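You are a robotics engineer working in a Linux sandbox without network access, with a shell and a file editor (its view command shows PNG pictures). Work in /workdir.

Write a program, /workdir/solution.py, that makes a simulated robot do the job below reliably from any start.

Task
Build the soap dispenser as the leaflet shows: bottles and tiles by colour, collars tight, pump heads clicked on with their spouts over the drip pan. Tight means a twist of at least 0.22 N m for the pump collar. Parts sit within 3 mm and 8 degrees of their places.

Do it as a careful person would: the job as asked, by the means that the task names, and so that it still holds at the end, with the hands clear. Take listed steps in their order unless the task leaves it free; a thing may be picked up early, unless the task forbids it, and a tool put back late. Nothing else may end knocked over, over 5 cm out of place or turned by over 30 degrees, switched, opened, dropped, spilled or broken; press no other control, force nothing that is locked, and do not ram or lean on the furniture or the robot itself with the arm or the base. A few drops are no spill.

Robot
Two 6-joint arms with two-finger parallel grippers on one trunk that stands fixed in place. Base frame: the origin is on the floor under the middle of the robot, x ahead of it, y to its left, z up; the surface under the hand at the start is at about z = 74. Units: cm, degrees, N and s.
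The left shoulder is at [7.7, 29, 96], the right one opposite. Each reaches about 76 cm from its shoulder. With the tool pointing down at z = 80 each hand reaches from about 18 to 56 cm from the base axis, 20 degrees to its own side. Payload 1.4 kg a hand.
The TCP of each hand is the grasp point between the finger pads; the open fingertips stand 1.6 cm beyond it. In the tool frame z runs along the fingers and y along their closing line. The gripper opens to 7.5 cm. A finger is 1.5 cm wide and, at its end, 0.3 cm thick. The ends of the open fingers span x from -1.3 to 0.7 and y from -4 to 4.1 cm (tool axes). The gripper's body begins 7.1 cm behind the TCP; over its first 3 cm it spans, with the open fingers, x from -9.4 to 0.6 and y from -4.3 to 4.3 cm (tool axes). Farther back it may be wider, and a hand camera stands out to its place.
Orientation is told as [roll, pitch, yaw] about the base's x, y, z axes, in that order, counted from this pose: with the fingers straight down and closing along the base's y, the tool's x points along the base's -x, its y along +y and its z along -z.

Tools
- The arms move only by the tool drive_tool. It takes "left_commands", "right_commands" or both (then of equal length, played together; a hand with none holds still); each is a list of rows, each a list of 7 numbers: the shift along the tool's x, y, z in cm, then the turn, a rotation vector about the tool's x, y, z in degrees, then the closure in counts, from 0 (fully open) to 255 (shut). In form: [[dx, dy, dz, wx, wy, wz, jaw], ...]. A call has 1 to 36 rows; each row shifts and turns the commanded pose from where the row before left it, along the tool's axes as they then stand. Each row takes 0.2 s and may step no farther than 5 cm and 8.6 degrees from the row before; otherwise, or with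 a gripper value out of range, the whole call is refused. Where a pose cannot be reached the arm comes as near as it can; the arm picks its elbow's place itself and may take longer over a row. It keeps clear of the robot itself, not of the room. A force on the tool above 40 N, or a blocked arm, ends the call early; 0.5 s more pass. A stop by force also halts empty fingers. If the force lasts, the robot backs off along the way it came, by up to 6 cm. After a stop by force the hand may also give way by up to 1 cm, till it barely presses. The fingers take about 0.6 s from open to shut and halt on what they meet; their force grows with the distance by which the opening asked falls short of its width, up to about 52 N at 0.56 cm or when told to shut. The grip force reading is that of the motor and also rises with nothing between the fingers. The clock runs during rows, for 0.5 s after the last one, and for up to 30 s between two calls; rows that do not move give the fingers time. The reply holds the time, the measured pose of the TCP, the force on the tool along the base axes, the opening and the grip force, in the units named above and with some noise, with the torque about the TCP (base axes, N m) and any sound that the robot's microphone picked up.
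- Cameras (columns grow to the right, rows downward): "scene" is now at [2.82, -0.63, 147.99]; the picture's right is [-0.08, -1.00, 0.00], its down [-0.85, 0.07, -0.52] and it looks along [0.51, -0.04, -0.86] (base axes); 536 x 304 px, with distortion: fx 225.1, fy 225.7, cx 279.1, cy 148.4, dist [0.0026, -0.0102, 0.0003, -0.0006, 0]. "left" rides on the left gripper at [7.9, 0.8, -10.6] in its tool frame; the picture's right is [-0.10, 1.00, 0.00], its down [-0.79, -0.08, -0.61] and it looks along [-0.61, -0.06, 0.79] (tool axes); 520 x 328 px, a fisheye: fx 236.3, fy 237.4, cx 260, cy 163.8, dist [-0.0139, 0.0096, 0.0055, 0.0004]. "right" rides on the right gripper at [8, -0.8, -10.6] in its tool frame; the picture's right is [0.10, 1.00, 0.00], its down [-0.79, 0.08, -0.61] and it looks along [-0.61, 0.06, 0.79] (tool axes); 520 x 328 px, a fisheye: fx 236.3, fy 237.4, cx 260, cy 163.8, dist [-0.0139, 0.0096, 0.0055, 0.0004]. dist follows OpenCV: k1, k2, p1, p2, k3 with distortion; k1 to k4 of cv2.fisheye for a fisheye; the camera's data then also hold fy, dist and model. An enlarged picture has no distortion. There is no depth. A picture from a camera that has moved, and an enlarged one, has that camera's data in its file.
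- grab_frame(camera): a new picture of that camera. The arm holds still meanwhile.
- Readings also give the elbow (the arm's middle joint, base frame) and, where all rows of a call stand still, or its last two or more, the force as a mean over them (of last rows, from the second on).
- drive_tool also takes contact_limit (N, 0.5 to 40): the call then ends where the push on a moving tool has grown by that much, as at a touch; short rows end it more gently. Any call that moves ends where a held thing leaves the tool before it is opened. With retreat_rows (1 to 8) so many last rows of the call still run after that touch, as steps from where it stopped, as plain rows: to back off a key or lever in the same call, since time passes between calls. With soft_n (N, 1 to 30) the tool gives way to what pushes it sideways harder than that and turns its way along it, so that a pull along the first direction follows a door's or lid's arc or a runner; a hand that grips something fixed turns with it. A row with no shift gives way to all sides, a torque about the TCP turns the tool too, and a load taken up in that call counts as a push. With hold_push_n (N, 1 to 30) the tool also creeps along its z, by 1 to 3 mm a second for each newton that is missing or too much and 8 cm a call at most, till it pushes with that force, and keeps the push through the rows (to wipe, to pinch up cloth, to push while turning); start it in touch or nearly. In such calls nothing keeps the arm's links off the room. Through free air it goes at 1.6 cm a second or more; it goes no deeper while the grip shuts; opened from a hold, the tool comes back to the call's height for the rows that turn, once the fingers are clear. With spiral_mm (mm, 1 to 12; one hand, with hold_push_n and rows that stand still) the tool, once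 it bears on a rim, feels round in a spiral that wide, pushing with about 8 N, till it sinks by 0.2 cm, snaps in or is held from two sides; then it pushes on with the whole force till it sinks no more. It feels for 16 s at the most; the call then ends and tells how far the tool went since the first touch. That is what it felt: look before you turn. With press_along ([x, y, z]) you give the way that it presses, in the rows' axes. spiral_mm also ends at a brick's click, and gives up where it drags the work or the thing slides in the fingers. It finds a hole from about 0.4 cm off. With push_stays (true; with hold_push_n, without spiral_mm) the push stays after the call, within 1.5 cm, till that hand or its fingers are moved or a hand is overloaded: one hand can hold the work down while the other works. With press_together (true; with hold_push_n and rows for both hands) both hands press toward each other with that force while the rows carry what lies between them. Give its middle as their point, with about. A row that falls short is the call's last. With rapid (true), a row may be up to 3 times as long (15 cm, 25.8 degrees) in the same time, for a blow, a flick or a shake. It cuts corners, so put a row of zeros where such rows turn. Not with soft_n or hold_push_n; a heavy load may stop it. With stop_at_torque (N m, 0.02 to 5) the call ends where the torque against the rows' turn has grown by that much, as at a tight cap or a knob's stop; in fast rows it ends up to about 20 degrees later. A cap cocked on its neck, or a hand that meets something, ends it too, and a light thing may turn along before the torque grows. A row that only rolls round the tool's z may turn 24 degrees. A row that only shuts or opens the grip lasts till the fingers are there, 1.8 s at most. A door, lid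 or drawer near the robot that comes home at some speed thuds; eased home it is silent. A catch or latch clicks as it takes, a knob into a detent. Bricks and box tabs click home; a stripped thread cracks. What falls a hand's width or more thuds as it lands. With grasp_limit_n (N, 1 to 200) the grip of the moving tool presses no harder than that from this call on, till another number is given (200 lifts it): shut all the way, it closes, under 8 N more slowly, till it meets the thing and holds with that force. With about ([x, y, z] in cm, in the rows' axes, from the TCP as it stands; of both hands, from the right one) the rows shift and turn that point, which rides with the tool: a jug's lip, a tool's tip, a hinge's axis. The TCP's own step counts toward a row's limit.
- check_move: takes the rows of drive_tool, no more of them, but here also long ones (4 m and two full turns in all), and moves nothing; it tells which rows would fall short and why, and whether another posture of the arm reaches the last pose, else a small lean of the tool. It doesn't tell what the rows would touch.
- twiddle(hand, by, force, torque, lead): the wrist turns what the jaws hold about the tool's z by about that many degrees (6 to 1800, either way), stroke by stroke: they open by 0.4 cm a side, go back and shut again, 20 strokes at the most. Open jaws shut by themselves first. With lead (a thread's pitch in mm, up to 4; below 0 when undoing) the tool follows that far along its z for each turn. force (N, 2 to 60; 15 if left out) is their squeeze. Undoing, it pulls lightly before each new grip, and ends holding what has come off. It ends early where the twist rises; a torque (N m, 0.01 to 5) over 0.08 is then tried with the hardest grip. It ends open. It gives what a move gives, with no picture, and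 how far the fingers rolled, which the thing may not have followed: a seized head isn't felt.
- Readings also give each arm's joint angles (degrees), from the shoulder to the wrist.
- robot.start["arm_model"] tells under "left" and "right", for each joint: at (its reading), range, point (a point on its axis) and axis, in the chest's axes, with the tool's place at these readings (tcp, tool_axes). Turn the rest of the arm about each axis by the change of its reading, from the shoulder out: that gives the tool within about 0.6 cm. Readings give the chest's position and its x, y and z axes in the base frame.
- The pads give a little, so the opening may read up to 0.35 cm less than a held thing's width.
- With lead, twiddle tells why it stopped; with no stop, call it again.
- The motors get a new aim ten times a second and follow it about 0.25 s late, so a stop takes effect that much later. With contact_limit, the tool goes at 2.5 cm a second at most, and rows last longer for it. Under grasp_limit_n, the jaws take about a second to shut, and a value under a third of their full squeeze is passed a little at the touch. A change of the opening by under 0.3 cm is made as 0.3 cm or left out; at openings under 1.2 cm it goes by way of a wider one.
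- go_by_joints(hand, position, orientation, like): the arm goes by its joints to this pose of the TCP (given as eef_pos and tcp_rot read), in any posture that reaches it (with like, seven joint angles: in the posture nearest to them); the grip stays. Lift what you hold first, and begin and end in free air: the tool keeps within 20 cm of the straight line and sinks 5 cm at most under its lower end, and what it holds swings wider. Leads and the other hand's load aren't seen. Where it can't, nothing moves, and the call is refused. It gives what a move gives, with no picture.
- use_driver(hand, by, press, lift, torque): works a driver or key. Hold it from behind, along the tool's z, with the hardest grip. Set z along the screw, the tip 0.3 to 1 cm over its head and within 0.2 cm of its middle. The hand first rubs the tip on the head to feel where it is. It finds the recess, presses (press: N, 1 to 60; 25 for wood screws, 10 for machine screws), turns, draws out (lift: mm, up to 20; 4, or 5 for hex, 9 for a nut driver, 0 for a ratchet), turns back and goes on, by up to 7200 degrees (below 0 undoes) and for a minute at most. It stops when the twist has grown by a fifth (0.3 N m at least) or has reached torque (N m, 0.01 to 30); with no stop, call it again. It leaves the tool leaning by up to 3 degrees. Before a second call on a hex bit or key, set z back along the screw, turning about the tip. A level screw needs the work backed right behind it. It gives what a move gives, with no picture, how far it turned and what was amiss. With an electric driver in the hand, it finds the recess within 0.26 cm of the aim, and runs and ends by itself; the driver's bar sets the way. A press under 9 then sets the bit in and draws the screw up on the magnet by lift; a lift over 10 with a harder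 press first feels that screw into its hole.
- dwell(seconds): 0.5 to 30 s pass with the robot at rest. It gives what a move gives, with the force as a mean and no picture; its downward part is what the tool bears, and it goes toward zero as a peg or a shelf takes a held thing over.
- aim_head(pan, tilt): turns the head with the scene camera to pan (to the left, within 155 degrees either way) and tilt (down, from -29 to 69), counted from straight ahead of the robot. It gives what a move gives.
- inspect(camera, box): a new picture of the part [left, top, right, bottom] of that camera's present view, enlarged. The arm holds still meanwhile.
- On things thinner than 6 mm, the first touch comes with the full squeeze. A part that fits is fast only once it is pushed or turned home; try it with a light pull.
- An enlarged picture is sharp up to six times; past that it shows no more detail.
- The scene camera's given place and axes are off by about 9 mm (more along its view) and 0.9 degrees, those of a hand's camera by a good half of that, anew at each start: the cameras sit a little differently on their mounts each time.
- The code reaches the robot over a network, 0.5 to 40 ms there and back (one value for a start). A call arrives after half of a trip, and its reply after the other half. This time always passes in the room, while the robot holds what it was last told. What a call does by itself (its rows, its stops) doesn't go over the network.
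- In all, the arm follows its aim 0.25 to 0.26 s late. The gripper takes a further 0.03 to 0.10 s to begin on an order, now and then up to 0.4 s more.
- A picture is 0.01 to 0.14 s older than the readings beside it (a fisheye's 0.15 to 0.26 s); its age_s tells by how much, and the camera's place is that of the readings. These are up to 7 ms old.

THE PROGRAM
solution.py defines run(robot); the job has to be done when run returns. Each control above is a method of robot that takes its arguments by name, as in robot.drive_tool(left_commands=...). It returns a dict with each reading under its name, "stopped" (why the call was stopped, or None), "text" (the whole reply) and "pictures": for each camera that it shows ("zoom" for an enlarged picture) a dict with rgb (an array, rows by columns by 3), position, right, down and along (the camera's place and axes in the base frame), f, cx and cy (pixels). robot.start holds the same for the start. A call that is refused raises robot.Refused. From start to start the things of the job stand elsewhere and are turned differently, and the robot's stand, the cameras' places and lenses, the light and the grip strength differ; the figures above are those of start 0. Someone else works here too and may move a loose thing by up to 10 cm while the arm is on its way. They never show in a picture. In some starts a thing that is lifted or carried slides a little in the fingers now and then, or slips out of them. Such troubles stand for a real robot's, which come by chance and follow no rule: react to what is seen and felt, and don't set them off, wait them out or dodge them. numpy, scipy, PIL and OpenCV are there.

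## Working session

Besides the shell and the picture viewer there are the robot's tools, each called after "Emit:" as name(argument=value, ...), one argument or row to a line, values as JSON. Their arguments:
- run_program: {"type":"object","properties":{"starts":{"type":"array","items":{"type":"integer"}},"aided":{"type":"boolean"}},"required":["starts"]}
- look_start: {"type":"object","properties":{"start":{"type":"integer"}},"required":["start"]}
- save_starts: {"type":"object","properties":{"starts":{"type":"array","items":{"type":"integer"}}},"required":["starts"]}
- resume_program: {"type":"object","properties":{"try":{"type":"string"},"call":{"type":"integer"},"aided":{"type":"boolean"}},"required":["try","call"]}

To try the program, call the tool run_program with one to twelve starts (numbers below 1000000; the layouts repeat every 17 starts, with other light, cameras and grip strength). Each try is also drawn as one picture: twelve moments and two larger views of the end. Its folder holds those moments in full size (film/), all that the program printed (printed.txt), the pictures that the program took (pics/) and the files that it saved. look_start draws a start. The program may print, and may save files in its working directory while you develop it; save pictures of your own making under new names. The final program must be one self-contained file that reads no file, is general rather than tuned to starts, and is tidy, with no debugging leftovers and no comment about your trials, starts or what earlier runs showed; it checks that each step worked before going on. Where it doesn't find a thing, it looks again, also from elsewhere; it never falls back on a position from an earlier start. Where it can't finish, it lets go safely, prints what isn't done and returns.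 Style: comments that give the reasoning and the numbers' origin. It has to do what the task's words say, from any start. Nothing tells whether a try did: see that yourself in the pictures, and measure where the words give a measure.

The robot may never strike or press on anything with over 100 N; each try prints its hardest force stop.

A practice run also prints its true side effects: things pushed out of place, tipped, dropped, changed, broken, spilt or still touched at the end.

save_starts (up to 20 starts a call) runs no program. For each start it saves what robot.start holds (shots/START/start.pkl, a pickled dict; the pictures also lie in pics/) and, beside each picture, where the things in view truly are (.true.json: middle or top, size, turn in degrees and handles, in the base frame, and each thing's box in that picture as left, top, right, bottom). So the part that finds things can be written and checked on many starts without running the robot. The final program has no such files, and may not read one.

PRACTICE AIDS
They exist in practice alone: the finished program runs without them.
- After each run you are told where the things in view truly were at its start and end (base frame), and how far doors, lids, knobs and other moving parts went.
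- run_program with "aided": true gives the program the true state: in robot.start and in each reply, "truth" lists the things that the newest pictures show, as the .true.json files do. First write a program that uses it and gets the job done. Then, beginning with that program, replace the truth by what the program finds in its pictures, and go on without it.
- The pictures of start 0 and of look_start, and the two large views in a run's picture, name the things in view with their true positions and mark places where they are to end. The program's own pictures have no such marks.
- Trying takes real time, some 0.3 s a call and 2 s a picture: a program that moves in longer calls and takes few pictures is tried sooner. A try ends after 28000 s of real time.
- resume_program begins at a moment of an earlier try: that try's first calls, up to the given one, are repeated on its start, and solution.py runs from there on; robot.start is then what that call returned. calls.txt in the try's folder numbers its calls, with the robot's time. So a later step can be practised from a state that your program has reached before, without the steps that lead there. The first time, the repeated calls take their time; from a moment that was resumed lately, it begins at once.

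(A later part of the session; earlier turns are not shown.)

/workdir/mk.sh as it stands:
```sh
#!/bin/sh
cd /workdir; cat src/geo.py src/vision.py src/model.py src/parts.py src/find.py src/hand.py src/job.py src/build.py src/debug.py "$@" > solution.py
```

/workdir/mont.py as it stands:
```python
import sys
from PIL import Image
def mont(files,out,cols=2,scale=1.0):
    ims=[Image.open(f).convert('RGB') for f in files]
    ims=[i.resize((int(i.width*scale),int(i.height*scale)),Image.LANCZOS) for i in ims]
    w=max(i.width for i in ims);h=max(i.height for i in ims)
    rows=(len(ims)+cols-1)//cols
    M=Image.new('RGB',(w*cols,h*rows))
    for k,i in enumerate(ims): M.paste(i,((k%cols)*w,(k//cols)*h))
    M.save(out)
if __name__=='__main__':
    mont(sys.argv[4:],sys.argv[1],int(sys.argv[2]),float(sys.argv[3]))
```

```bash
cd /workdir && cat src/vision.py
```

```text
# ----------------------------------------------------------------------------
# Seeing: solids are projected into pictures and moved until their outlines fit
# ----------------------------------------------------------------------------

# Typical colours (RGB). Only ratios across an edge are used, so exposure and colour cast drop
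# out. None stands for a look that cannot be foretold (mirrors, holes, the room).
PAINTS = dict(other=None, chrome=None, mat=(140, 102, 74), table=(165, 158, 136),
              marble=(190, 188, 180), dark=(56, 56, 58), green=(55, 150, 80), pink=(225, 135, 175),
              orange=(230, 130, 48), white=(205, 205, 205), wood=(205, 172, 110),
              steel=(165, 165, 165))
COLOURS = ('green', 'pink', 'orange')
PAINT = {name: i for i, name in enumerate(PAINTS)}
# How much a surface's brightness and its two colour ratios vary with shading (logarithms).
SHADING = np.array([0.35, 0.09, 0.09])


def tint(rgb):
    """Brightness, red/green and blue/green as logarithms; the 12 calms the grain in the dark."""
    c = np.log(np.asarray(rgb, np.float32) + 12)
    return np.stack([c.mean(-1), c[..., 0] - c[..., 1], c[..., 2] - c[..., 1]], -1)


TINTS = np.array([tint(c) if c else [np.nan] * 3 for c in PAINTS.values()])


class Solid:
    """A convex solid, with points spread along its edges. A mute one only hides things."""

    def __init__(self, corners, paint, mute=False, spacing=0.25):
        self.corners = np.asarray(corners, float)
        self.paint, self.mute = PAINT[paint], mute
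        hull = ConvexHull(self.corners)
        faces = hull.equations
        self.planes = np.unique(faces.round(6), axis=0)
        self.box = np.array(list(itertools.product(*zip(self.corners.min(0), self.corners.max(0)))))
        self.middle = self.box.mean(0)
        self.radius = np.linalg.norm(self.corners - self.middle, axis=1).max()
        f, k = np.nonzero(hull.neighbors > np.arange(len(faces))[:, None])
        g = hull.neighbors[f, k]
        bent = (faces[f, :3] * faces[g, :3]).sum(1) < 0.99999
        f, g, k = f[bent], g[bent], k[bent]
        a, b = hull.simplices[f, (k + 1) % 3], hull.simplices[f, (k + 2) % 3]
        length = np.linalg.norm(self.corners[b] - self.corners[a], axis=1)
        count = np.maximum(1, (length / spacing).round().astype(int))
        edge = np.repeat(np.arange(len(a)), count)
        self.share = (np.concatenate([np.arange(n) for n in count]) + 0.5) / count[edge]
        self.ends = a[edge], b[edge]
        step = self.corners[b[edge]] - self.corners[a[edge]]
        self.points = self.corners[a[edge]] + self.share[:, None] * step
        self.tangents = step / length[edge, None]
        self.lengths = (length / count)[edge]
        self.normals = faces[f[edge], :3], faces[g[edge], :3]
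        self.sharp = (self.normals[0] * self.normals[1]).sum(1) < 0.6

    def hit(self, eye, rays):
        """How far along each unit ray the solid is met (inf for a miss)."""
        depth = np.full(len(rays), np.inf)
        to = self.middle - eye
        near = np.nonzero(to @ to - np.maximum(rays @ to, 0) ** 2 < self.radius ** 2)[0]
        if len(near):
            slope = rays[near] @ self.planes[:, :3].T
            slope[np.abs(slope) < 1e-9] = 1e-9
            t = -(self.planes[:, :3] @ eye + self.planes[:, 3]) / slope
            enter = np.where(slope < 0, t, -np.inf).max(1)
            leave = np.where(slope > 0, t, np.inf).min(1)
            depth[near] = np.where((enter < leave) & (enter > 0), enter, np.inf)
        return depth

    def distance(self, points):
        """How far the points lie outside the solid (somewhat more off its edges)."""
        return (points @ self.planes[:, :3].T + self.planes[:, 3]).max(-1)


def clearance(points, bodies, enough=2.0):
    """For each set of points (sets x points x 3): its distance from the bodies, up to enough."""
    flat = points.reshape(-1, 3)
    gap = np.full(len(flat), enough)
    for solids, T in bodies:
        corners = apply(T, np.vstack([s.box for s in solids]))
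        near = np.nonzero(((flat > corners.min(0) - enough) & (flat < corners.max(0) + enough)).all(1))[0]
        local = apply(inv(T), flat[near])
        for s in solids if len(near) else ():
            close = ((local > s.box[0] - enough) & (local < s.box[-1] + enough)).all(1)
            gap[near[close]] = np.minimum(gap[near[close]], s.distance(local[close]))
    return gap.reshape(points.shape[:-1]).min(-1)


def cast(bodies, eye, rays):
    """Distance to, paint of and number of the first body (solids, pose) along each ray."""
    depth = np.full(len(rays), np.inf)
    paint, owner = np.zeros(len(rays), int), np.full(len(rays), -1)
    for n, (solids, T) in enumerate(bodies):
        local_eye, local_rays = apply(inv(T), eye), rays @ T[:3, :3]
        for solid in solids:
            d = solid.hit(local_eye, local_rays)
            first = d < depth
            depth[first], paint[first], owner[first] = d[first], solid.paint, n
    return depth, paint, owner


class View:
    """A picture with its lens; T is the camera's pose (x right, y down, z along the view)."""

    def __init__(self, picture, T=None):
        self.rgb = np.ascontiguousarray(picture['rgb'])
        self.image = cv2.GaussianBlur(self.rgb.astype(np.float32), (0, 0), 0.7)
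        u, _, vt = np.linalg.svd(np.array([picture[k] for k in ('right', 'down', 'along')], float).T)
        self.T = pose(picture['position'], u @ vt) if T is None else T
        self.focal = np.array([picture['f'], picture.get('fy', picture['f'])], float)
        self.centre = np.array([picture['cx'], picture['cy']], float) - 0.5  # to pixel middles
        self.fisheye = picture.get('model') == 'fisheye'
        self.dist = np.array(picture.get('dist', np.zeros(5)), float)
        self.size = np.array(self.rgb.shape[1::-1])

    def project(self, points):
        P = apply(inv(self.T), points)
        k = self.dist
        if self.fisheye:
            r = np.hypot(P[..., 0], P[..., 1]) + 1e-9
            t = np.arctan2(r, P[..., 2])
            t = t * (1 + t ** 2 * (k[0] + t ** 2 * (k[1] + t ** 2 * (k[2] + t ** 2 * k[3]))))
            return P[..., :2] * (t / r)[..., None] * self.focal + self.centre
        x, y = np.moveaxis(P[..., :2] / np.maximum(P[..., 2:], 1e-3), -1, 0)
        r2 = np.minimum(x * x + y * y, 2.5)
        gain = 1 + r2 * (k[0] + r2 * (k[1] + r2 * k[4]))
        xy = np.stack([x * gain + 2 * k[2] * x * y + k[3] * (r2 + 2 * x * x),
                       y * gain + 2 * k[3] * x * y + k[2] * (r2 + 2 * y * y)], -1)
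        return xy * self.focal + self.centre

    def rays(self, pixels):
        """Unit directions (base frame) through pixels."""
        xy = (np.asarray(pixels, float).reshape(-1, 2) - self.centre) / self.focal
        k = self.dist
        if self.fisheye:
            t = bent = np.linalg.norm(xy, axis=1) + 1e-9
            for _ in range(8):
                t = bent / (1 + t ** 2 * (k[0] + t ** 2 * (k[1] + t ** 2 * (k[2] + t ** 2 * k[3]))))
            d = np.c_[xy * (np.sin(t) / bent)[:, None], np.cos(t)]
        else:
            if k.any():
                xy = cv2.undistortPoints(xy[:, None], np.eye(3), k)[:, 0]
            d = np.c_[xy, np.ones(len(xy))]
        return (d / np.linalg.norm(d, axis=1)[:, None]) @ self.T[:3, :3].T

    def shows(self, pixels, margin=3):
        inside = ((pixels > margin) & (pixels < self.size - 1 - margin)).all(-1)
        if self.fisheye:  # the picture is black outside a circle as wide as itself
            inside &= np.linalg.norm(pixels - self.centre, axis=-1) < self.size[0] / 2 - 12
        return inside


def outline(view, bodies, others, creases=False, gap=5.0, whole=False):
    """The points, about gap pixels apart, at which the bodies should show an edge in the view:
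    their rims, and on request the creases between two faces and what lies off the picture."""
    eye, parts = view.T[:3, 3], []
    for n, (solids, T) in enumerate(bodies):
        local_eye = apply(inv(T), eye)
        for s in solids:
            if s.mute:
                continue
            sight = s.points - local_eye
            a, b = ((normal * sight).sum(1) for normal in s.normals)
            crease = creases & s.sharp & (a < 0) & (b < 0)
            k = np.nonzero((a * b < 0) | crease)[0]
            out = s.normals[0][k] * np.abs(b[k, None]) - s.normals[1][k] * (a * np.sign(b))[k, None]
            parts.append(np.c_[apply(T, s.points[k]), s.tangents[k] @ T[:3, :3].T, out @ T[:3, :3].T,
                               s.lengths[k], np.tile([s.paint, n], (len(k), 1)), crease[k]])
    rows = np.vstack(parts)
    rows = rows[view.shows(view.project(rows[:, :3])) | whole]
    P, out = rows[:, :3], rows[:, 6:9] / np.linalg.norm(rows[:, 6:9], axis=1)[:, None]
    uv = view.project(P)
    along = (view.project(P + 0.01 * rows[:, 3:6]) - uv) / 0.01
    span = np.linalg.norm(along, axis=1) + 1e-9
    across = np.c_[along[:, 1], -along[:, 0]] / span[:, None]
    across *= np.sign(((view.project(P + 0.01 * out) - uv) * across).sum(1))[:, None]
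    # Thin the points out where they crowd in the picture.
    run = np.floor(np.cumsum(np.minimum(span * rows[:, 9] / gap, 1)))
    keep = np.diff(run, prepend=0) > 0
    rows, uv, across = rows[keep], uv[keep], across[keep]
    n = len(rows)
    if n:
        probes = np.vstack([uv - 0.3 * across, uv - 2 * across, uv + 0.7 * across, uv + 2.5 * across])
        depth, paint, owner = (a.reshape(4, n) for a in cast(bodies + others, eye, view.rays(probes)))
        distance = np.linalg.norm(rows[:, :3] - eye, axis=1)
        own = rows[:, 10].astype(int)
        rim = (paint[2] != own) & (depth[2] > distance - 0.25)
        crease = (owner[2] == rows[:, 11]) & (np.abs(depth[[0, 2]] - distance).max(0) < 0.15)
        keep = ((paint[0] == own) & (paint[1] == own) & (owner[0] == rows[:, 11]) & (paint[2] == paint[3])
                & (depth[0] > distance - 0.6) & np.where(rows[:, 12] > 0, crease, rim))
        rows, uv, across, beyond = rows[keep], uv[keep], across[keep], paint[2][keep]
    else:
        beyond = np.zeros(0, int)
    return dict(points=rows[:, :3], uv=uv, across=across, paint=rows[:, 10].astype(int),
                beyond=beyond, body=rows[:, 11].astype(int), crease=rows[:, 12] > 0)


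def edge_marks(view, edges, reach):
    """For each outline point and each pixel step across it (-reach..reach): how well the picture
    shows the expected edge there (0..1), and that edge's exact offset."""
    steps = np.arange(-reach - 3, reach + 4, dtype=np.float32)
    line = edges['uv'][:, None] + steps[:, None] * edges['across'][:, None]
    side = edges['across'][:, None, ::-1] * [1, -1]
    colour = sum(cv2.remap(view.image, (line + k * side).astype(np.float32), None, cv2.INTER_LINEAR,
                           borderMode=cv2.BORDER_REPLICATE) for k in (-1.5, 0, 1.5)) / 3
    slope = np.linalg.norm(colour[:, 2:] - colour[:, :-2], axis=2)
    before, here, after = slope[:, 1:-3], slope[:, 2:-2], slope[:, 3:-1]
    peak = (here >= before) & (here > after) & view.shows(line[:, 3:-3])
    offset = steps[3:-3] + np.clip(0.5 * (after - before) / (2 * here - before - after + 1e-6), -0.5, 0.5)
    tints = tint(colour)
    inner, outer = tints[:, 1:-5], tints[:, 5:-1]
    expected = TINTS[edges['beyond']] - TINTS[edges['paint']]
    contrast = ((expected / SHADING) ** 2).sum(1)
    known = np.nan_to_num(contrast) > 2
    weights = np.nan_to_num(expected / SHADING ** 2 / np.maximum(contrast, 1e-6)[:, None])
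    right_way = np.clip((((outer - inner) * weights[:, None]).sum(2) - 0.1) / 0.35, 0, 1)
    # The inner side should have about the solid's own colour, whatever lies beyond it.
    unlike = np.linalg.norm((np.array([inner, outer]) - TINTS[edges['paint']][:, None]) / [1.3, 0.4, 0.4], axis=3)
    like = np.clip(2 - 1.2 * np.nan_to_num(unlike), 0.15, 1)
    marks = np.clip((here - 4) / 14, 0, 1) * like[0] * np.where(known[:, None], right_way, 0.7)
    # A crease is a fainter step between two shades of the solid's colour.
    crease = edges['crease']
    marks[crease] = (0.8 * np.clip((here - 2) / 6, 0, 1) * like[0] * like[1])[crease]
    # A vivid solid is told by its hue alone (1 for its own, 0 for grey), which light and shade hardly
    # change. Gloss can pale a face to 0.2, so a rim also has to have the background's hue beyond it.
    vivid = np.isin(edges['paint'], [PAINT[c] for c in COLOURS])
    hue = TINTS[edges['paint'][vivid], None, 1:]
    inside, outside, background = ((x[vivid, :, 1:] * hue).sum(2) / (hue ** 2).sum(2)
                                   for x in (inner, outer, TINTS[edges['beyond'], None]))
    rim = (np.clip((inside - outside - 0.08) / 0.17, 0, 1) * np.clip((inside - 0.1) / 0.2, 0, 1) * np.clip((0.85 - outside) / 0.2, 0, 1)
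           * np.clip((np.nan_to_num(background, nan=0.15) + 0.5 - outside) / 0.35, 0.3, 1))
    fold = np.clip((np.minimum(inside, outside) - 0.05) / 0.15, 0, 1) * np.clip((np.maximum(inside, outside) - 0.4) / 0.2, 0, 1)
    marks[vivid] = np.clip((here[vivid] - 2) / 8, 0, 1) * np.where(crease[vivid, None], 0.9 * fold, rim)
    return peak * marks, offset


def nudge(delta, pivot):
    """The motion by delta (cm, degrees) in the frame pivot, as a transform of the base frame."""
    return pivot @ twist(delta) @ inv(pivot)


def sensitivity(view, edges, pivot):
    """Pixels that each outline point moves across its edge per unit of nudge."""
    return np.stack([((view.project(apply(nudge(0.01 * unit, pivot), edges['points'])) - edges['uv'])
                      * edges['across']).sum(1) / 0.01 for unit in np.eye(6)], 1)


def spread(sigma):
    return np.diag(np.asarray(sigma, float) ** 2)


class Fit:
    """Moves bodies as one until their outlines lie on the views' edges.

    prior is the covariance of that motion in the frame pivot. Results: motion; cov; support, the
    share of the expected rim that is there; weakest, that share among the edges that fix the worst
    fixed sideways shift (a long thing's ends); shown, the points that should be in view;
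    count, those that were found; score, to compare fits.
    """
    PIXEL_ERROR = 2.0  # an edge is good to half a pixel, but the 16 or so points along it err alike

    def __init__(self, views, bodies, others, pivot, prior, small=False, rounds=3, tries=3000):
        # A small part needs its creases too, as a glossy face can look like the background.
        self.caution = 0.008 if small else 0.004
        self.pivot, self.delta, self.cov = pivot, np.zeros(6), prior
        self.support = self.weakest = self.count = self.score = 0
        self.firmness = np.linalg.inv(prior + 1e-10 * np.eye(6))
        for n in range(rounds):
            moved = [(solids, self.motion @ T) for solids, T in bodies]
            seen = [(v, outline(v, moved, others, small)) for v in views]
            self.seen = seen = [(v, e) for v, e in seen if len(e['uv'])]
            self.shown = sum(len(e['uv']) for _, e in seen)
            if self.shown < 8:
                self.score, self.cov = 0, prior
                return
            J = np.vstack([sensitivity(v, e, self.motion @ pivot) for v, e in seen])
            scatter = np.percentile(np.sqrt(np.einsum('ij,jk,ik->i', J, prior, J)), 85)
            reach = int(np.clip(3 * scatter + 3, 5, (60, 12, 5)[min(n, 2)]))
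            marks, offsets = (np.vstack(x) for x in zip(*(edge_marks(v, e, reach) for v, e in seen)))
            starts = self.search(J, marks, prior, tries) if n == 0 else [np.zeros(6)]
            widths = (3, 2, 1.4, 1, 1) if n < 2 else (1.2, 1, 0.8, 0.8)
            best = max((self.settle(J, marks, offsets, step, widths) for step in starts),
                       key=lambda result: result[0])
            self.score, step, self.cov, clarity = best
            self.found = clarity > 0.2
            self.clarity, self.J = clarity, J  #DBG
            self.delta = self.delta + step
        rim = ~np.concatenate([e['crease'] for _, e in seen])
        self.support, self.count = self.found[rim].sum() / max(rim.sum(), 1), int(self.found.sum())
        expected, there = (rows.T @ rows + np.eye(2) for rows in (J[rim, :2], J[rim & (clarity > 0.27), :2]))
        self.weakest = np.linalg.eigvals(np.linalg.solve(expected, there)).real.min()

    @property
    def motion(self):
        return nudge(self.delta, self.pivot)

    def search(self, J, marks, prior, tries):
        """Good starting motions: random ones are scored, and the best are varied ever less."""
        rng = np.random.default_rng(0)
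        some = rng.permutation(len(J))[:300]
        J, marks = J[some].astype(np.float32), marks[some].astype(np.float32)
        reach = marks.shape[1] // 2
        root = np.linalg.cholesky(prior + 1e-10 * np.eye(6))
        # Later rounds vary each direction by about the same number of pixels.
        stiffness = J.T @ J / len(J)
        pool = np.vstack([np.zeros(6), rng.standard_normal((tries, 6)) @ root.T])
        for width in (max(reach / 8, 2.5), max(reach / 14, 2), 2, 1.5):
            blurred = np.zeros((len(J), 2 * reach + 3), np.float32)
            for k in range(-int(2 * width), int(2 * width) + 1):
                lo, hi = max(0, k), 2 * reach + 1 + min(0, k)
                part = blurred[:, 1 + lo:1 + hi]
                np.maximum(part, marks[:, lo - k:hi - k] * math.exp(-0.5 * (k / width) ** 2), out=part)
            where = np.clip(np.rint(pool.astype(np.float32) @ J.T) + reach + 1, 0, 2 * reach + 2)
            score = blurred[np.arange(len(J)), where.astype(int)].mean(1)
            score -= self.caution * np.einsum('ij,jk,ik->i', pool, self.firmness, pool)
            best = pool[np.argsort(-score)[:40]]
            vary = np.linalg.cholesky(np.linalg.inv(3 * self.firmness + 3 * stiffness / width ** 2))
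            pool = np.repeat(best, tries // 80, axis=0)
            pool = np.vstack([best, pool + rng.standard_normal(pool.shape) @ vary.T])
        return [np.zeros(6), *best[[0, 3, 10, 25, 39]]]

    def settle(self, J, marks, offsets, step, widths):
        """Least squares on the likeliest edge near each point, with ever less tolerance."""
        rows = np.arange(len(J))
        for width in widths:
            miss = offsets - (J @ step)[:, None]
            likely = marks / (1 + (miss / (1.5 * width)) ** 2) ** 2
            pick = likely.argmax(1)
            w = likely[rows, pick]
            scale = 1 / self.PIXEL_ERROR ** 2
            cov = np.linalg.inv(self.firmness + scale * (J.T * w) @ J)
            step = cov @ (scale * (J.T * w) @ offsets[rows, pick] - self.firmness @ self.delta)
        total = self.delta + step
        clarity = (marks * (np.abs(offsets - (J @ step)[:, None]) < 1.5)).max(1)
        return w.mean() - self.caution * total @ self.firmness @ total, step, cov, clarity
```

```bash
cd /workdir && ls runs/030_start21 | head -50; cat tmp/load.py; cat ck.sh; cat tmp/sec.sh; cat tmp/ov.sh
```

```text
calls.txt
ck149.pkl
ck224.pkl
f085.jpg
f085.pkl
f086.jpg
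f086.pkl
f087.jpg
f087.pkl
f088.jpg
f088.pkl
f089.jpg
f089.pkl
f090.jpg
f090.pkl
f091.jpg
f091.pkl
f092.jpg
f092.pkl
f093.jpg
f093.pkl
f094.jpg
f094.pkl
f095.jpg
f095.pkl
f096.jpg
f096.pkl
f097.jpg
f097.pkl
f098.jpg
f098.pkl
f099.jpg
f099.pkl
f100.jpg
f100.pkl
f101.jpg
f101.pkl
f102.jpg
f102.pkl
f103.jpg
f103.pkl
f104.jpg
f104.pkl
f105.jpg
f105.pkl
f106.jpg
f106.pkl
f107.jpg
f107.pkl
f108.jpg
import os; os.environ['OMP_NUM_THREADS']='1'; os.environ['OPENBLAS_NUM_THREADS']='1'
import json
for f in ('src/geo.py','src/vision.py','src/model.py','src/parts.py','src/find.py','src/hand.py','src/job.py','src/build.py','src/debug.py','tmp/dbg.py','tmp/ba.py'): exec(compile(open(f).read(),f,'exec'))
def note(*a,**k): pass
class FakeRobot:
    def __init__(s,st):
        s.start=pickle.load(open(f'shots/{st}/start.pkl','rb')); tr={}
        for c in('scene','left','right'):
            for t in json.load(open(f'shots/{st}/pics/000_{c}.true.json'))['things']: tr[(t['name'],round(t['centre'][0]),round(t['centre'][1]))]=t
        s.truth=list(tr.values())
import glob
def replay(run,n):
    a=pickle.load(open(f'runs/{run}/f{n:03d}.pkl','rb')); V=[]
    for call,meta,T in a['views']:
        fs=sorted((x for x in glob.glob(f'runs/{run}/pics/*.png') if not os.path.basename(x).startswith('000')),key=lambda x:int(os.path.basename(x).split('_')[0]))
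        cs=[int(l.split()[0]) for l in open(f'runs/{run}/calls.txt') if 'grab' in l or 'inspect' in l]
        f=[fs[len(fs)-len(cs)+cs.index(call)]]
        V.append(View(dict(meta,rgb=cv2.imread(f[0])[...,::-1]),T))
    dec=lambda B:[(eval(k),T) for k,T in B]
    return V,dec(a['bodies']),dec(a['others']),a['pivot'],a['prior']
def ckload(run,n):
    class R: pass
    return restore(R(),open(f'runs/{run}/ck{n}.pkl','rb').read())
def cks(run,word): return [int(l.split()[2]) for l in open(f'runs/{run}/say.txt') if 'CHECKPOINT' in l and word in l]
#!/bin/sh
# ck.sh run n [seats] : writes tmp/ck.py with the checkpoint embedded
python3 -c "
import base64;print('import base64\nST = base64.b64decode(%r)' % base64.b64encode(open('/workdir/runs/$1/ck$2.pkl','rb').read()))
print('''def run(robot):
    robot = Counted(robot)
    job = restore(robot, ST)
    job.seats = job.seats[:${3:-99}]
    try:
        job.build()
    except Trouble as why:
        print(why)
    job.finish()''')" > /workdir/tmp/ck.py
/workdir/mk.sh /workdir/tmp/ck.py $4
#!/bin/sh
# sec.sh run t0 t1 [exclude regex] [width]
awk -v a=$2 -v b=$3 '$1>=a && $1<=b' /workdir/runs/$1/say.txt | grep -vE "${4:-guess|   >|travel|place_head}" | sed "s/ \+/ /g; s/\[ /[/g; s/ \]/]/g; s/('stops so far', '[^']*')//" | cut -c1-${5:-170}
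#!/bin/sh
grep -E "=====|RESULT|TROUBLE|BLOCKED|SLID|STROKES|ROOM|CHECKP" /workdir/runs/$1/say.txt | sed "s/ \+/ /g; s/CHECKPOINT/CK/; s/cpu.*//; s/final //; s/tilts //" | cut -c1-${2:-130}
```

```bash
cd /workdir && grep -E "fit drip|RESULT|felt|=====|align|TROUBLE|pick miss|told|TRUE" runs/030_start21/say.txt | sed "s/ \+/ /g" | cut -c1-200 | head -60; python3 mont.py tmp/m.png 2 1.0 runs/030_start21/f105.jpg runs/030_start21/f106.jpg runs/030_start21/f114.jpg runs/030_start21/f115.jpg
```

```text
299 ===== drip pan right final True tilts 11.22 10.0 cost 7.86 [46.2 -4.09 76.45] 
312 fit drip pan [-0.03 -0.08 0.18 0.44 1.35 0.44] [0.03 0.03 0.07 0.45 3.06 0.14] sup 0.88 0.9 score 0.73 170 [f102]
312 fit drip pan [-0.03 -0.08 0.18 0.43 1.35 0.44] [0.03 0.03 0.07 0.45 3.06 0.14] sup 0.88 0.9 score 0.73 170 [f103]
312 pick miss [-0.07 -0.09 3.63] 2.06 
315 fit drip pan [ 0. 0.02 -0.03 0.22 0.11 0.07] [0.02 0.05 0.08 0.95 1.81 0.14] sup 0.92 0.59 score 0.65 178 [f105]
315 fit drip pan [ 0.01 -0.32 -0.04 0.39 0.04 0.06] [0.03 0.05 0.08 1.04 2.52 0.15] sup 0.95 0.92 score 0.7 179 [f106]
315 pick miss [-0.02 0.22 0.06] 0.53 
320 fit drip pan [ 0.02 0.03 -0.09 -0.1 -0.16 -0.07] [0.02 0.01 0.05 0.39 0.47 0.15] sup 0.93 0.94 score 0.65 149 [f108]
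320 fit drip pan [-0. 0.02 -0.22 -0.07 -1.31 0.02] [0.02 0.01 0.06 0.93 0.74 0.2 ] sup 0.93 0.93 score 0.78 146 [f109]
323 fit drip pan [ 0.02 -0.02 -0.01 0.01 0.14 0.01] [0.02 0.01 0.05 0.39 0.46 0.13] sup 0.88 0.88 score 0.62 177 [f111]
323 fit drip pan [ 0.03 -0.02 -0.02 0.03 0.45 0.01] [0.02 0.01 0.06 0.91 0.73 0.18] sup 0.87 0.87 score 0.62 177 [f112]
323 align [-0.06 0.03 -0.11 -0.12 -0. 0.01] 
325 felt [-0.1 -0.01 0.09 -0.17 0.13 0.01] 
328 fit drip pan [-0. 0.16 0.11 -0.37 -0.04 -0.02] [0.02 0.03 0.09 0.69 0.97 0.14] sup 0.86 0.86 score 0.68 156 [f114]
328 fit drip pan [-0.11 0.19 2.34 0.21 0.1 0.05] [0.05 0.04 0.1 0.84 4.56 0.13] sup 0.8 0.44 score 0.6 188 [f115]
328 RESULT drip pan True [-0. 0.15 0.11 -0.37 -0.04 -0.02] 
328 ===== green bottle left final True tilts 28.04 28.0 cost 4.9 [53.28 2.53 76.45] 
347 pick miss [-0.16 0.19 4.5 ] 0.86 
350 pick miss [-0.2 -0.04 -0.17] 0.45 
352 pick miss [-0.05 -0.01 0.23] 0.23 
362 align [ 0.18 0.22 0.3 0.12 -0.15 0.27] 
364 align [-0.17 0.09 -0.17 -0.07 0.06 0.14] 
367 align [-0.14 0.03 0.06 0.31 0.26 -0.04] 
369 align [-0.07 0.15 -0.09 0.02 0.13 0.25] 
374 felt [ 0.18 0.02 -0.16 -0.29 -0.25 0.17] 
377 RESULT green bottle True [-0.04 0.04 0.01 0.03 -0.26 -0.63] 
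```

View /workdir/tmp/m.png

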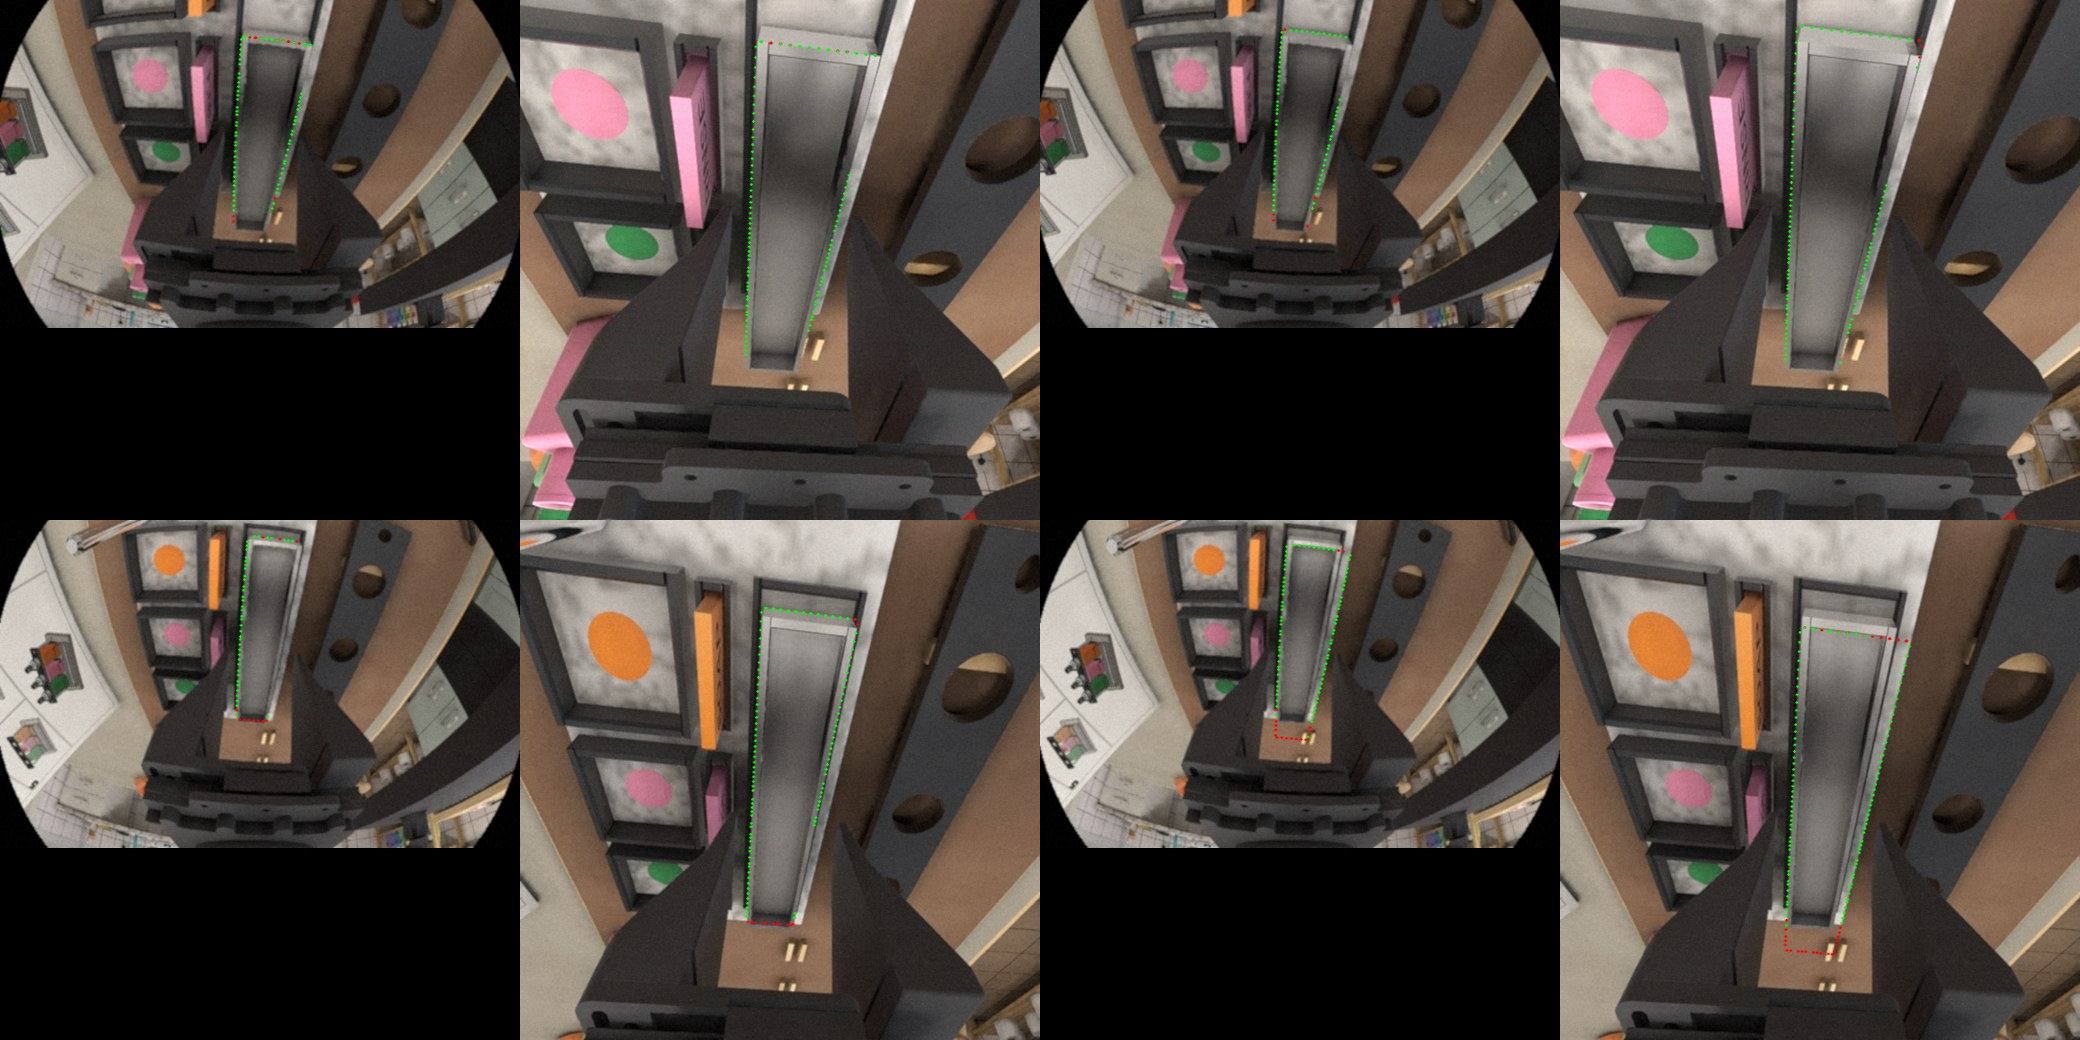

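```bash
cd /workdir && cat tmp/t32.py; cat src/debug.py; ls runs | tr '\n' ' '; du -sh runs; df -h /workdir | tail -1
```

```text
exec(open('tmp/load.py').read())
import re
name=sys.argv[1]
def metr(f):
    if f.shown<8: return np.zeros(4)
    rim=~np.concatenate([e['crease'] for _,e in f.seen]); J=f.J[rim,:2]; c=f.clarity[rim]; out=[f.support]
    for w in (c>0.2, c>0.4, np.clip((c-0.25)/0.3,0,1)):
        out.append(np.linalg.eigvals(np.linalg.solve(J.T@J+np.eye(2),(J.T*w)@J+np.eye(2))).real.min())
    return np.array(out)
for run in sorted(glob.glob('runs/02[49]_*')):
    L=open(run+'/say.txt').read().split('\n'); i=[k for k,l in enumerate(L) if '===== '+name in l]
    if not i: continue
    ns=[int(re.search(r'\[f(\d+)\]',l)[1]) for l in L[i[0]:] if ' fit '+name in l and '[f' in l]
    for n in ns[0:3:2]:
        V,B,O,piv,pr=replay(run[5:],n); f=Fit(V,B,O,piv,pr,small=True); T=f.motion@B[0][1]; bad=[]
        for d in (-6.6,-3,2,4,6.6):
            U=T@pose((0,d,0)); g=Fit(V,[(B[0][0],U)],O,pose(U[:3,3]),pr,small=True)
            if apart(g.motion@U,T)[0]>0.4: bad.append(metr(g))
        print(run[5:],n,metr(f),np.max(bad,0),flush=True)
import pickle, time
np.set_printoptions(precision=2, suppress=True, linewidth=250)
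_N = [0]; _T = [0.0]; _CALLS = [0]
def note(*a, fit=None):
    tag = ''
    if fit is not None and getattr(fit, 'seen', None) and hasattr(fit, 'found') and len(fit.found) == sum(len(e['uv']) for _, e in fit.seen):
        _N[0] += 1; tag = f'[f{_N[0]:03d}]'; ims = []; n0 = 0
        for v, e in fit.seen:
            im = np.zeros((max(x.rgb.shape[0] for x, _ in fit.seen), v.rgb.shape[1], 3), np.uint8); im[:v.rgb.shape[0]] = v.rgb
            for i, u in enumerate(e['uv']):
                cv2.circle(im, tuple(np.rint(u * 16).astype(int)), 12, (0, 255, 0) if fit.found[n0 + i] else (255, 0, 0), -1, cv2.LINE_AA, 4)
            n0 += len(e['uv']); ims.append(im)
        pickle.dump(fit.args, open(f'f{_N[0]:03d}.pkl', 'wb'))
        cv2.imwrite(f'f{_N[0]:03d}.jpg', np.hstack(ims)[..., ::-1], [1, 88])
    print(f'{_T[0]:.0f}', *[round(float(x), 2) if isinstance(x, (float, np.floating)) else x for x in a], tag, file=open('say.txt', 'a'))
def trace(h, T, n, options):
    r = h.reply; _T[0] = r['time_s']
    extra = [k for k in r if not k.startswith(('left', 'right', 'chest', 'head')) and k not in ('text', 'pictures', 'stopped', 'time_s', 'truth')]
    note('   >', h.name[0], n, h.pose[:3, 3], 'lag', h.reading[:3, 3] - T[:3, 3], rotvec(h.reading[:3, :3] @ T[:3, :3].T), 'F', h.force, 'M', np.array(r[h.name + '_moment']), 'w', h.width, r[h.name + '_grasp_force'], options or '', r['stopped'] or '', *[(k, r[k]) for k in extra])
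class Counted:
    def __init__(s, robot): s._r = robot; s.start = robot.start; s.Refused = robot.Refused
    def __getattr__(s, k):
        f = getattr(s._r, k)
        def g(**kw):
            _CALLS[0] += 1
            return f(**kw)
        return g
import io, types
def _named():
    out = {}
    for k, v in list(globals().items()):
        if isinstance(v, type) and v.__module__ == Job.__module__ or isinstance(v, Kind): out[id(v)] = k
        if isinstance(v, Kind):
            for i, r in enumerate(v.rests + v.tumbles): out[id(r.stand)] = f'({k}.rests + {k}.tumbles)[{i}].stand'
    out.update(_REG)
    return out
def checkpoint(job, tag):
    names = _named()
    class P(pickle.Pickler):
        def persistent_id(s, o):
            return 'robot' if o is job.robot else 'None' if isinstance(o, Fit) else names.get(id(o))
    for h in job.hands: h.reply = {k: v for k, v in h.reply.items() if k != 'pictures'}
    P(open(f'ck{_CALLS[0]}.pkl', 'wb')).dump((job, _CALLS[0], _N[0])); note('CHECKPOINT', _CALLS[0], tag, 'cpu', time.process_time())
def restore(robot, data):
    class U(pickle.Unpickler):
        def persistent_load(s, k): return robot if k == 'robot' else eval(k)
    job, _CALLS[0], _N[0] = U(io.BytesIO(data)).load()
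    for k, v in dict(ghosts=[], origin=None).items(): job.__dict__.setdefault(k, v)
    for p in job.parts: p.__dict__.setdefault('turns', (0, 180) if p.kind is TILES and p.last is not None else p.kind.turns)
    return job
def told(job, hand, goal):
    if 'truth' in job.robot.start:
        r = job.robot.grab_frame(camera=hand.name)
        near = sorted(r.get('truth', []), key=lambda t: np.linalg.norm(np.array(t['centre']) - goal[:3, 3]))
        word = hand.held.kind.name if hand.held else ''
        note('TRUTH', [(t['name'], t['centre'], t['yaw'], t['tilt']) for t in near if word.split(' ')[-1] in t['name']][:2])

def _registry():
    out = {}
    for k, v in list(globals().items()):
        if k.isupper() and k[0] != '_':
            for kk, vv in ([(k, v)] + [(f'{k}[{a!r}]', b) for a, b in (v.items() if isinstance(v, dict) else enumerate(v) if isinstance(v, list) else ())]):
                if isinstance(vv, list) and vv and isinstance(vv[0], Solid): out[id(vv)] = kk
    out[id(TILES.rests[0].stand)] = 'TILES.rests[0].stand'
    return out
_REG = _registry(); _vi = View.__init__; _fi = Fit.__init__
def _v(s, picture, T=None):
    _vi(s, picture, T); s.meta = {k: v for k, v in picture.items() if k != 'rgb'}; s.call = _CALLS[0]
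def _f(s, views, bodies, others, pivot, prior, **kw):
    enc = lambda B: [(_REG[id(a)], T) for a, T in B if id(a) in _REG]
    s.args = dict(views=[(v.call, v.meta, v.T.copy()) for v in views], bodies=enc(bodies), others=enc(others), pivot=pivot, prior=prior, kw=kw)
    _fi(s, views, bodies, others, pivot, prior, **kw)
View.__init__ = _v; Fit.__init__ = _f

015_start0 015_start1 015_start2 015_start3 015_start4 015_start5 015_start6 015_start7 015_start8 016_start10 016_start11 016_start12 016_start13 016_start14 017_start0 017_start2 018_start2 019_start2 020_start2 021_start0 021_start1 021_start10 021_start12 021_start14 021_start16 021_start3 021_start8 022_start11 022_start16 023_start11 024_start17 024_start18 024_start24 024_start25 024_start27 024_start28 024_start29 024_start33 025_start25 026_start25 027_start25 028_start25 029_start19 029_start20 029_start21 029_start26 029_start30 029_start31 029_start42 029_start45 030_start21 2.7G	runs
/dev/vda        252G  4.2G   78G   6% /
```

```bash
cd /workdir && cat src/find.py
```

```text
# ----------------------------------------------------------------------------
# Finding things anywhere on the table
# ----------------------------------------------------------------------------

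TABLE_TOP = 74.0  # as the task gives it


def on_level(view, pixels, z):
    """Where the rays through the pixels meet the level z."""
    eye, rays = view.T[:3, 3], view.rays(pixels)
    return eye + rays * ((z - eye[2]) / np.minimum(rays[:, 2:], -1e-3))


def panorama(robot):
    """One large picture of all that the arms can reach, joined from six enlarged ones."""
    whole = View(robot.grab_frame(camera='scene')['pictures']['scene'])
    reach = whole.project(np.array([(x, side * y, TABLE_TOP + z) for side in (1, -1)
                                    for x, y, z in ((16, 56, 0), (78, 50, 12))]))
    low, high = reach.min(0), reach.max(0)
    size = min(((high - low) / (3, 2) / whole.size).max(), 0.3) * whole.size
    low = np.clip((low + high) / 2 - size * (1.5, 1), 0.04 * size, whole.size - size * (3.04, 2.04))
    pieces = []
    for place in itertools.product(range(3), range(2)):
        box = np.r_[low + size * place - 0.03 * size, low + size * place + 1.03 * size]
        picture = robot.inspect(camera='scene', box=[*map(float, box)])['pictures']['zoom']
        # Each picture has its own exposure; the whole one serves as the measure.
        left, top, right, bottom = box.round().astype(int)
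        gain = whole.rgb[top:bottom, left:right].mean((0, 1)) / picture['rgb'].mean((0, 1))
        pieces.append((View(picture), gain))
    focal = np.mean([view.focal for view, _ in pieces])
    origin = np.max([view.centre / view.focal * focal for view, _ in pieces], 0)
    extent = np.max([(view.size - view.centre) / view.focal * focal for view, _ in pieces], 0) + origin
    rgb = np.zeros((*extent.astype(int)[::-1], 3), np.float32)
    for view, gain in pieces:
        scale = focal / view.focal
        cv2.warpAffine(np.float32(view.rgb * gain), np.c_[np.diag(scale), origin - scale * view.centre],
                       rgb.shape[1::-1], rgb, borderMode=cv2.BORDER_TRANSPARENT)
    return View(dict(picture, rgb=rgb.clip(0, 255).astype(np.uint8), f=focal,
                     cx=origin[0] + 0.5, cy=origin[1] + 0.5))


def kit_bodies(kit, order):
    """What is fixed to the mat, with the sockets' dots in the given order of colours."""
    return [(BASE, kit), (MAT, kit)] + [(DOT[c], kit @ pose((0, y, BASE_TOP))) for c, y in zip(order, SOCKET_Y)]


def place_head(view, kit, order, others=()):
    """Sets the head camera's pose right by the kit; gives the share of the kit's rim that it sees."""
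    for errors in ([1.0, 1.0, 1.5, 0.9, 0.9, 1.5], [0.1] * 6):  # the task's 9 mm and 0.9 degrees, and more
        H = lever(kit[:3, 3] - view.T[:3, 3]) @ np.kron(np.eye(2), view.T[:3, :3])
        fit = Fit([view], kit_bodies(kit, order), list(others), pose(kit[:3, 3]), H @ spread(errors) @ H.T)
        note('place_head', fit.delta, fit.support, fit.count, fit=fit)  #DBG
        view.T = inv(fit.motion) @ view.T
    return fit.support if fit.count > 100 else 0.0


def find_kit(view):
    """The kit's pose and its dots' colours from left to right, or None. Sets the view right."""
    hues, dots = tint(view.image)[..., 1:], []
    level = TABLE_TOP + MAT_THICKNESS + BASE_TOP
    for colour, depth in itertools.product(COLOURS, (0.55, 0.3)):  # strong light makes a dot pale
        hue = TINTS[PAINT[colour], 1:]
        like = (hues @ hue > depth * hue @ hue) & (hues @ hue > 0.7 * np.linalg.norm(hue) * np.linalg.norm(hues, axis=2))
        _, _, stats, middles = cv2.connectedComponentsWithStats(like.astype(np.uint8))
        for p, pixels in zip(on_level(view, middles[1:], level), stats[1:, cv2.CC_STAT_AREA]):
            area = pixels * np.sum((p - view.T[:3, 3]) ** 2) / view.focal.prod()
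            if 1.8 < area < 8:  # a dot measures 4.5 square cm
                dots.append((colour, p))
    rows = []
    for row in itertools.permutations(dots, 3):
        order, (left, middle, right) = zip(*row)
        flaw = abs(np.linalg.norm(left - right) - 2 * PITCH) + np.linalg.norm(left + right - 2 * middle)
        if len(set(order)) == 3 and left[1] > right[1] and flaw < 2:
            rows.append((flaw, order, middle, math.degrees(math.atan2(right[0] - left[0], left[1] - right[1]))))
    told = view.T
    for _, order, middle, yaw in sorted(rows, key=lambda row: row[0])[:20]:
        kit, view.T = pose(middle - (0, 0, BASE_TOP), rot([0, 0, yaw])), told
        if place_head(view, kit, order) > 0.55:
            # The kit lies level on the table, which tells the camera's tilt and height. Its other
            # errors cannot be told from the kit's own place, so they stay as the robot gives them.
            back = spin(yaw_of(told @ inv(view.T)))
            back[:2, 3] = told[:2, 3] - apply(back, view.T[:3, 3])[:2]
            view.T = back @ view.T
            return back @ kit, order
    view.T = told
    return None


def on_mat(kit, points, margin=0.0):
    """Whether points are over the mat, were it wider by margin all round."""
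    xy = (points[..., :2] - kit[:2, 3]) @ kit[:2, :2]
    return np.maximum(MAT_LO - xy, xy - MAT_HI).max(-1) <= margin


def ground(kit, p, margin=0.0):
    """The height of the mat or the table at a point."""
    return kit[2, 3] - (0 if on_mat(kit, p, margin) else MAT_THICKNESS)


def leeway(kit, solids, T):
    """How far a thing at T may be from lying flat (cm and degrees). It can lean where it
    reaches onto the mat, but has its weight beside it, and where it lies on the base's fences."""
    corners = apply(T, np.vstack([s.box for s in solids]))
    feet = corners[corners[:, 2] < corners[:, 2].min() + 2.5]
    leans = on_mat(kit, feet, 0.4).any() and not on_mat(kit, apply(T, solids[0].middle), -0.8)
    leans = leans or feet[:, 2].min() > kit[2, 3] + 1.2
    return (0.4, 8, 8) if leans else (0.05, 0.3, 0.3)


def right_way_up(view, T):
    """A tile's outline does not tell its top from its foot, but its dark name is in the upper half."""
    def brightness(U):
        face = 0.25 * np.sign(apply(inv(U), view.T[:3, 3])[0])
        name = [(face, y, z) for y in np.linspace(-1.4, 1.4, 30) for z in np.linspace(1.6, 2.2, 5)]
        u, v = view.project(apply(U, name)).round().astype(int).clip(0, view.size - 1).T
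        return view.image[v, u].mean()

    return min((T, T @ pose((0, 0, 2.97), rot([180, 0, 0]))), key=brightness)


class Finder:
    """Searches a view for solids that lie on the table or the mat, or else on the base, among the
    edges that known bodies leave unexplained."""
    SECTORS, CELL = 16, 8.0  # edge directions told apart; cm over which a thing looks much the same

    def __init__(self, view, kit, on_base=False):
        self.view, self.kit, self.on_base = view, kit, on_base
        gx, gy = (cv2.Sobel(view.image, cv2.CV_32F, *d) for d in ((1, 0), (0, 1)))
        strongest = (gx ** 2 + gy ** 2).argmax(2)[..., None]
        gx, gy = (np.take_along_axis(g, strongest, 2)[..., 0] for g in (gx, gy))
        v, u = np.nonzero(cv2.Canny(gx.astype(np.int16), gy.astype(np.int16), 14, 24, L2gradient=True))
        across = np.c_[gx[v, u], gy[v, u]] / np.hypot(gx[v, u], gy[v, u])[:, None]
        self.uv, self.across = np.tile(np.c_[u, v], (2, 1)), np.vstack([across, -across])
        # At half size: where the picture has another colour than the bare mat or table.
        tints = tint(cv2.copyMakeBorder(view.image, 0, 2, 0, 2, cv2.BORDER_REPLICATE)[:view.size[1] + 1:2, :view.size[0] + 1:2])
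        pixels = 2.0 * np.indices(tints.shape[:2])[::-1].reshape(2, -1).T
        paint = cast([(MAT, kit)], view.T[:3, 3], view.rays(pixels))[1].reshape(tints.shape[:2])
        self.covered = np.ones(paint.shape, np.float32)
        for bare in (paint == PAINT['mat'], paint == PAINT['table']):
            if bare.any():
                unlike = np.linalg.norm((tints[bare] - np.median(tints[bare], 0)) / [0.3, 0.05, 0.05], axis=1)
                self.covered[bare] = np.clip(unlike - 1, 0, 1)

    def sector(self, across):
        return np.rint(np.arctan2(across[:, 1], across[:, 0]) * self.SECTORS / (2 * np.pi)).astype(int) % self.SECTORS

    def evidence(self, paint, known):
        """For each edge direction, a half-size picture of where a thing of that paint may end."""
        view = self.view
        inner, beyond = (cast(known, view.T[:3, 3], view.rays(self.uv + k * self.across))[1] for k in (-3, 3))
        # In front of a known body, only a vivid thing of another colour is surely told from it.
        new = np.isin(inner, [PAINT['mat'], PAINT['table']]) & (inner == beyond)
        new |= (inner != paint) & (list(PAINTS)[paint] in COLOURS or self.on_base)
        maps = np.zeros((self.SECTORS, *(view.size[::-1] // 2 + 1)), np.float32)
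        for some in np.array_split(np.nonzero(new)[0], new.sum() // 20000 + 1) if new.any() else ():
            edges = dict(uv=self.uv[some].astype(float), across=self.across[some], beyond=beyond[some],
                         paint=np.full(len(some), paint), crease=np.zeros(len(some), bool))
            marks = np.minimum(edge_marks(view, edges, 1)[0].max(1) / 0.6, 1)
            u, v = (self.uv[some] // 2).T
            for turn, share in ((-1, 0.8), (0, 1), (1, 0.8)):
                np.maximum.at(maps, ((self.sector(edges['across']) + turn) % self.SECTORS, v, u), share * marks)
        return np.array([np.maximum(cv2.dilate(m, np.ones((3, 3))), 0.7 * cv2.dilate(m, np.ones((5, 5)))) for m in maps])

    def guesses(self, maps, solids, rest):
        """Scores and poses in which the solids' outline would lie on unexplained edges."""
        view, limit, busy = self.view, np.array(maps.shape[:0:-1]) - 1, (maps > 0.5).sum(0)
        shown = [s for s in solids if not s.mute]
        core = np.vstack([s.middle + share * (s.corners[::len(s.corners) // 8] - s.middle)
                          for s in shown if s.paint == shown[0].paint for share in (0.25, 0.6)])
        lying = up((BASE_TOP + 0.4) * self.on_base) @ rest.pose
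        corners = apply(lying, np.vstack([s.box for s in shown]))
        radius, height = np.linalg.norm(corners[:, :2], axis=1).max(), corners[:, 2].max()
        cube = np.array(list(itertools.product((-1, 1), (-1, 1), (0, 1))))
        area = ((-9, 0), (-12, 13)) if self.on_base else ((-25, 24), (-52, 53))
        for x, y in itertools.product(*(np.arange(*ends, self.CELL) for ends in area)):
            p = apply(self.kit, (x, y, 0))
            p[2] = ground(self.kit, p)
            if rest.leaning and len({ground(self.kit, p + 0.8 * self.CELL * d) for d in cube}) == 1:
                continue
            middle = p + (0, 0, height / 2)
            anchor = view.project(middle)
            span = (view.project(middle + cube * (0.55 * self.CELL, 0.55 * self.CELL, 0)) - anchor) // 2
            low, high = span.min(0).astype(int), span.max(0).astype(int)
            box = view.project(p + cube * (radius, radius, height)) // 2
            (left, top), (right, bottom) = np.clip([box.min(0) + low, box.max(0) + high], 0, limit).astype(int)
            if not view.shows(anchor, -20) or busy[top:bottom, left:right].sum() < 8 * np.ptp(box, axis=0).sum():
                continue
            shifts = np.mgrid[low[0]:high[0] + 2:2, low[1]:high[1] + 2:2].reshape(2, -1).T
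            poses = [pose(p) @ spin(yaw) @ lying for yaw in rest.yaws(min(15, 40 / radius))]  # 7 mm at the rim
            scores = np.zeros((len(poses), len(shifts)))
            for score, T in zip(scores, poses):
                edges = outline(view, [(solids, T)], [(rest.stand, T)], gap=max(4, 1.2 * radius), whole=True)
                if len(edges['uv']) >= 10:
                    (u, v), (i, j) = (np.clip((pixels // 2).astype(int) + shifts[:, None], 0, limit).T
                                      for pixels in (edges['uv'], view.project(apply(T, core))))
                    outward = edges['across'] * np.where(edges['paint'] == PAINT['other'], -1, 1)[:, None]  # holes
                    score += maps[self.sector(outward)[:, None], v, u].mean(0) * np.minimum(self.covered[j, i].mean(0) / 0.6, 1)
            places = on_level(view, anchor + 2 * shifts, self.kit[2, 3] + height / 2)
            while scores.max() > 0.35:
                k, n = np.unravel_index(scores.argmax(), scores.shape)
                # What has its middle at the mat's very edge still stands on the mat.
                there = on_level(view, anchor + 2 * shifts[n], ground(self.kit, places[n], 0.5) + height / 2)[0]
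                yield scores[k, n], pose(there - middle) @ poses[k]
                scores[:, np.linalg.norm(places - places[n], axis=1) < max(radius, 2.3)] = 0

    def find(self, solids, rests, known, most=1):
        """The poses of up to so many such things, each with the one of the rests that it lies in."""
        middles, maps = np.array([s.middle for s in solids]), self.evidence(solids[0].paint, known)
        guesses = [(score, T, rest) for rest in rests for score, T in self.guesses(maps, solids, rest)
                   if clearance(apply(T, middles)[None], known)[0] > -0.1
                   and (not rest.leaning or leeway(self.kit, solids, T)[1] > 1)]
        fits = []
        for score, T, rest in sorted(guesses, key=lambda guess: -guess[0])[:3 + 4 * most]:
            if any(apart(T, U)[0] < 0.5 and rank > 0.55 for rank, U, _ in fits):
                continue
            loose = leeway(self.kit, solids, T)
            for spreads in ([0.6, 0.6, *loose, 12], [0.2, 0.2, *loose, 4]):
                fit = Fit([self.view], [(solids + rest.stand, T)], known, pose(apply(T, middles[0])), spread(spreads), small=True)
                T = fit.motion @ T
            note('guess', score, T[:3, 3], yaw_of(T), fit.support, fit.weakest, fit.score, fit.count)  #DBG
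            if fit.support > 0.5 and fit.support * score > 0.4 and fit.weakest > 0.2 and fit.count >= 12:
                fits.append((fit.score * score ** 2 * min(1, 0.4 + fit.weakest), T, rest))
        found = []
        for _, T, rest in sorted(fits, key=lambda fit: -fit[0]):
            if len(found) < most and clearance(apply(T, middles)[None], [(solids, U) for U, _ in found])[0] > 0.2:
                found.append((T, rest))
        return found
```

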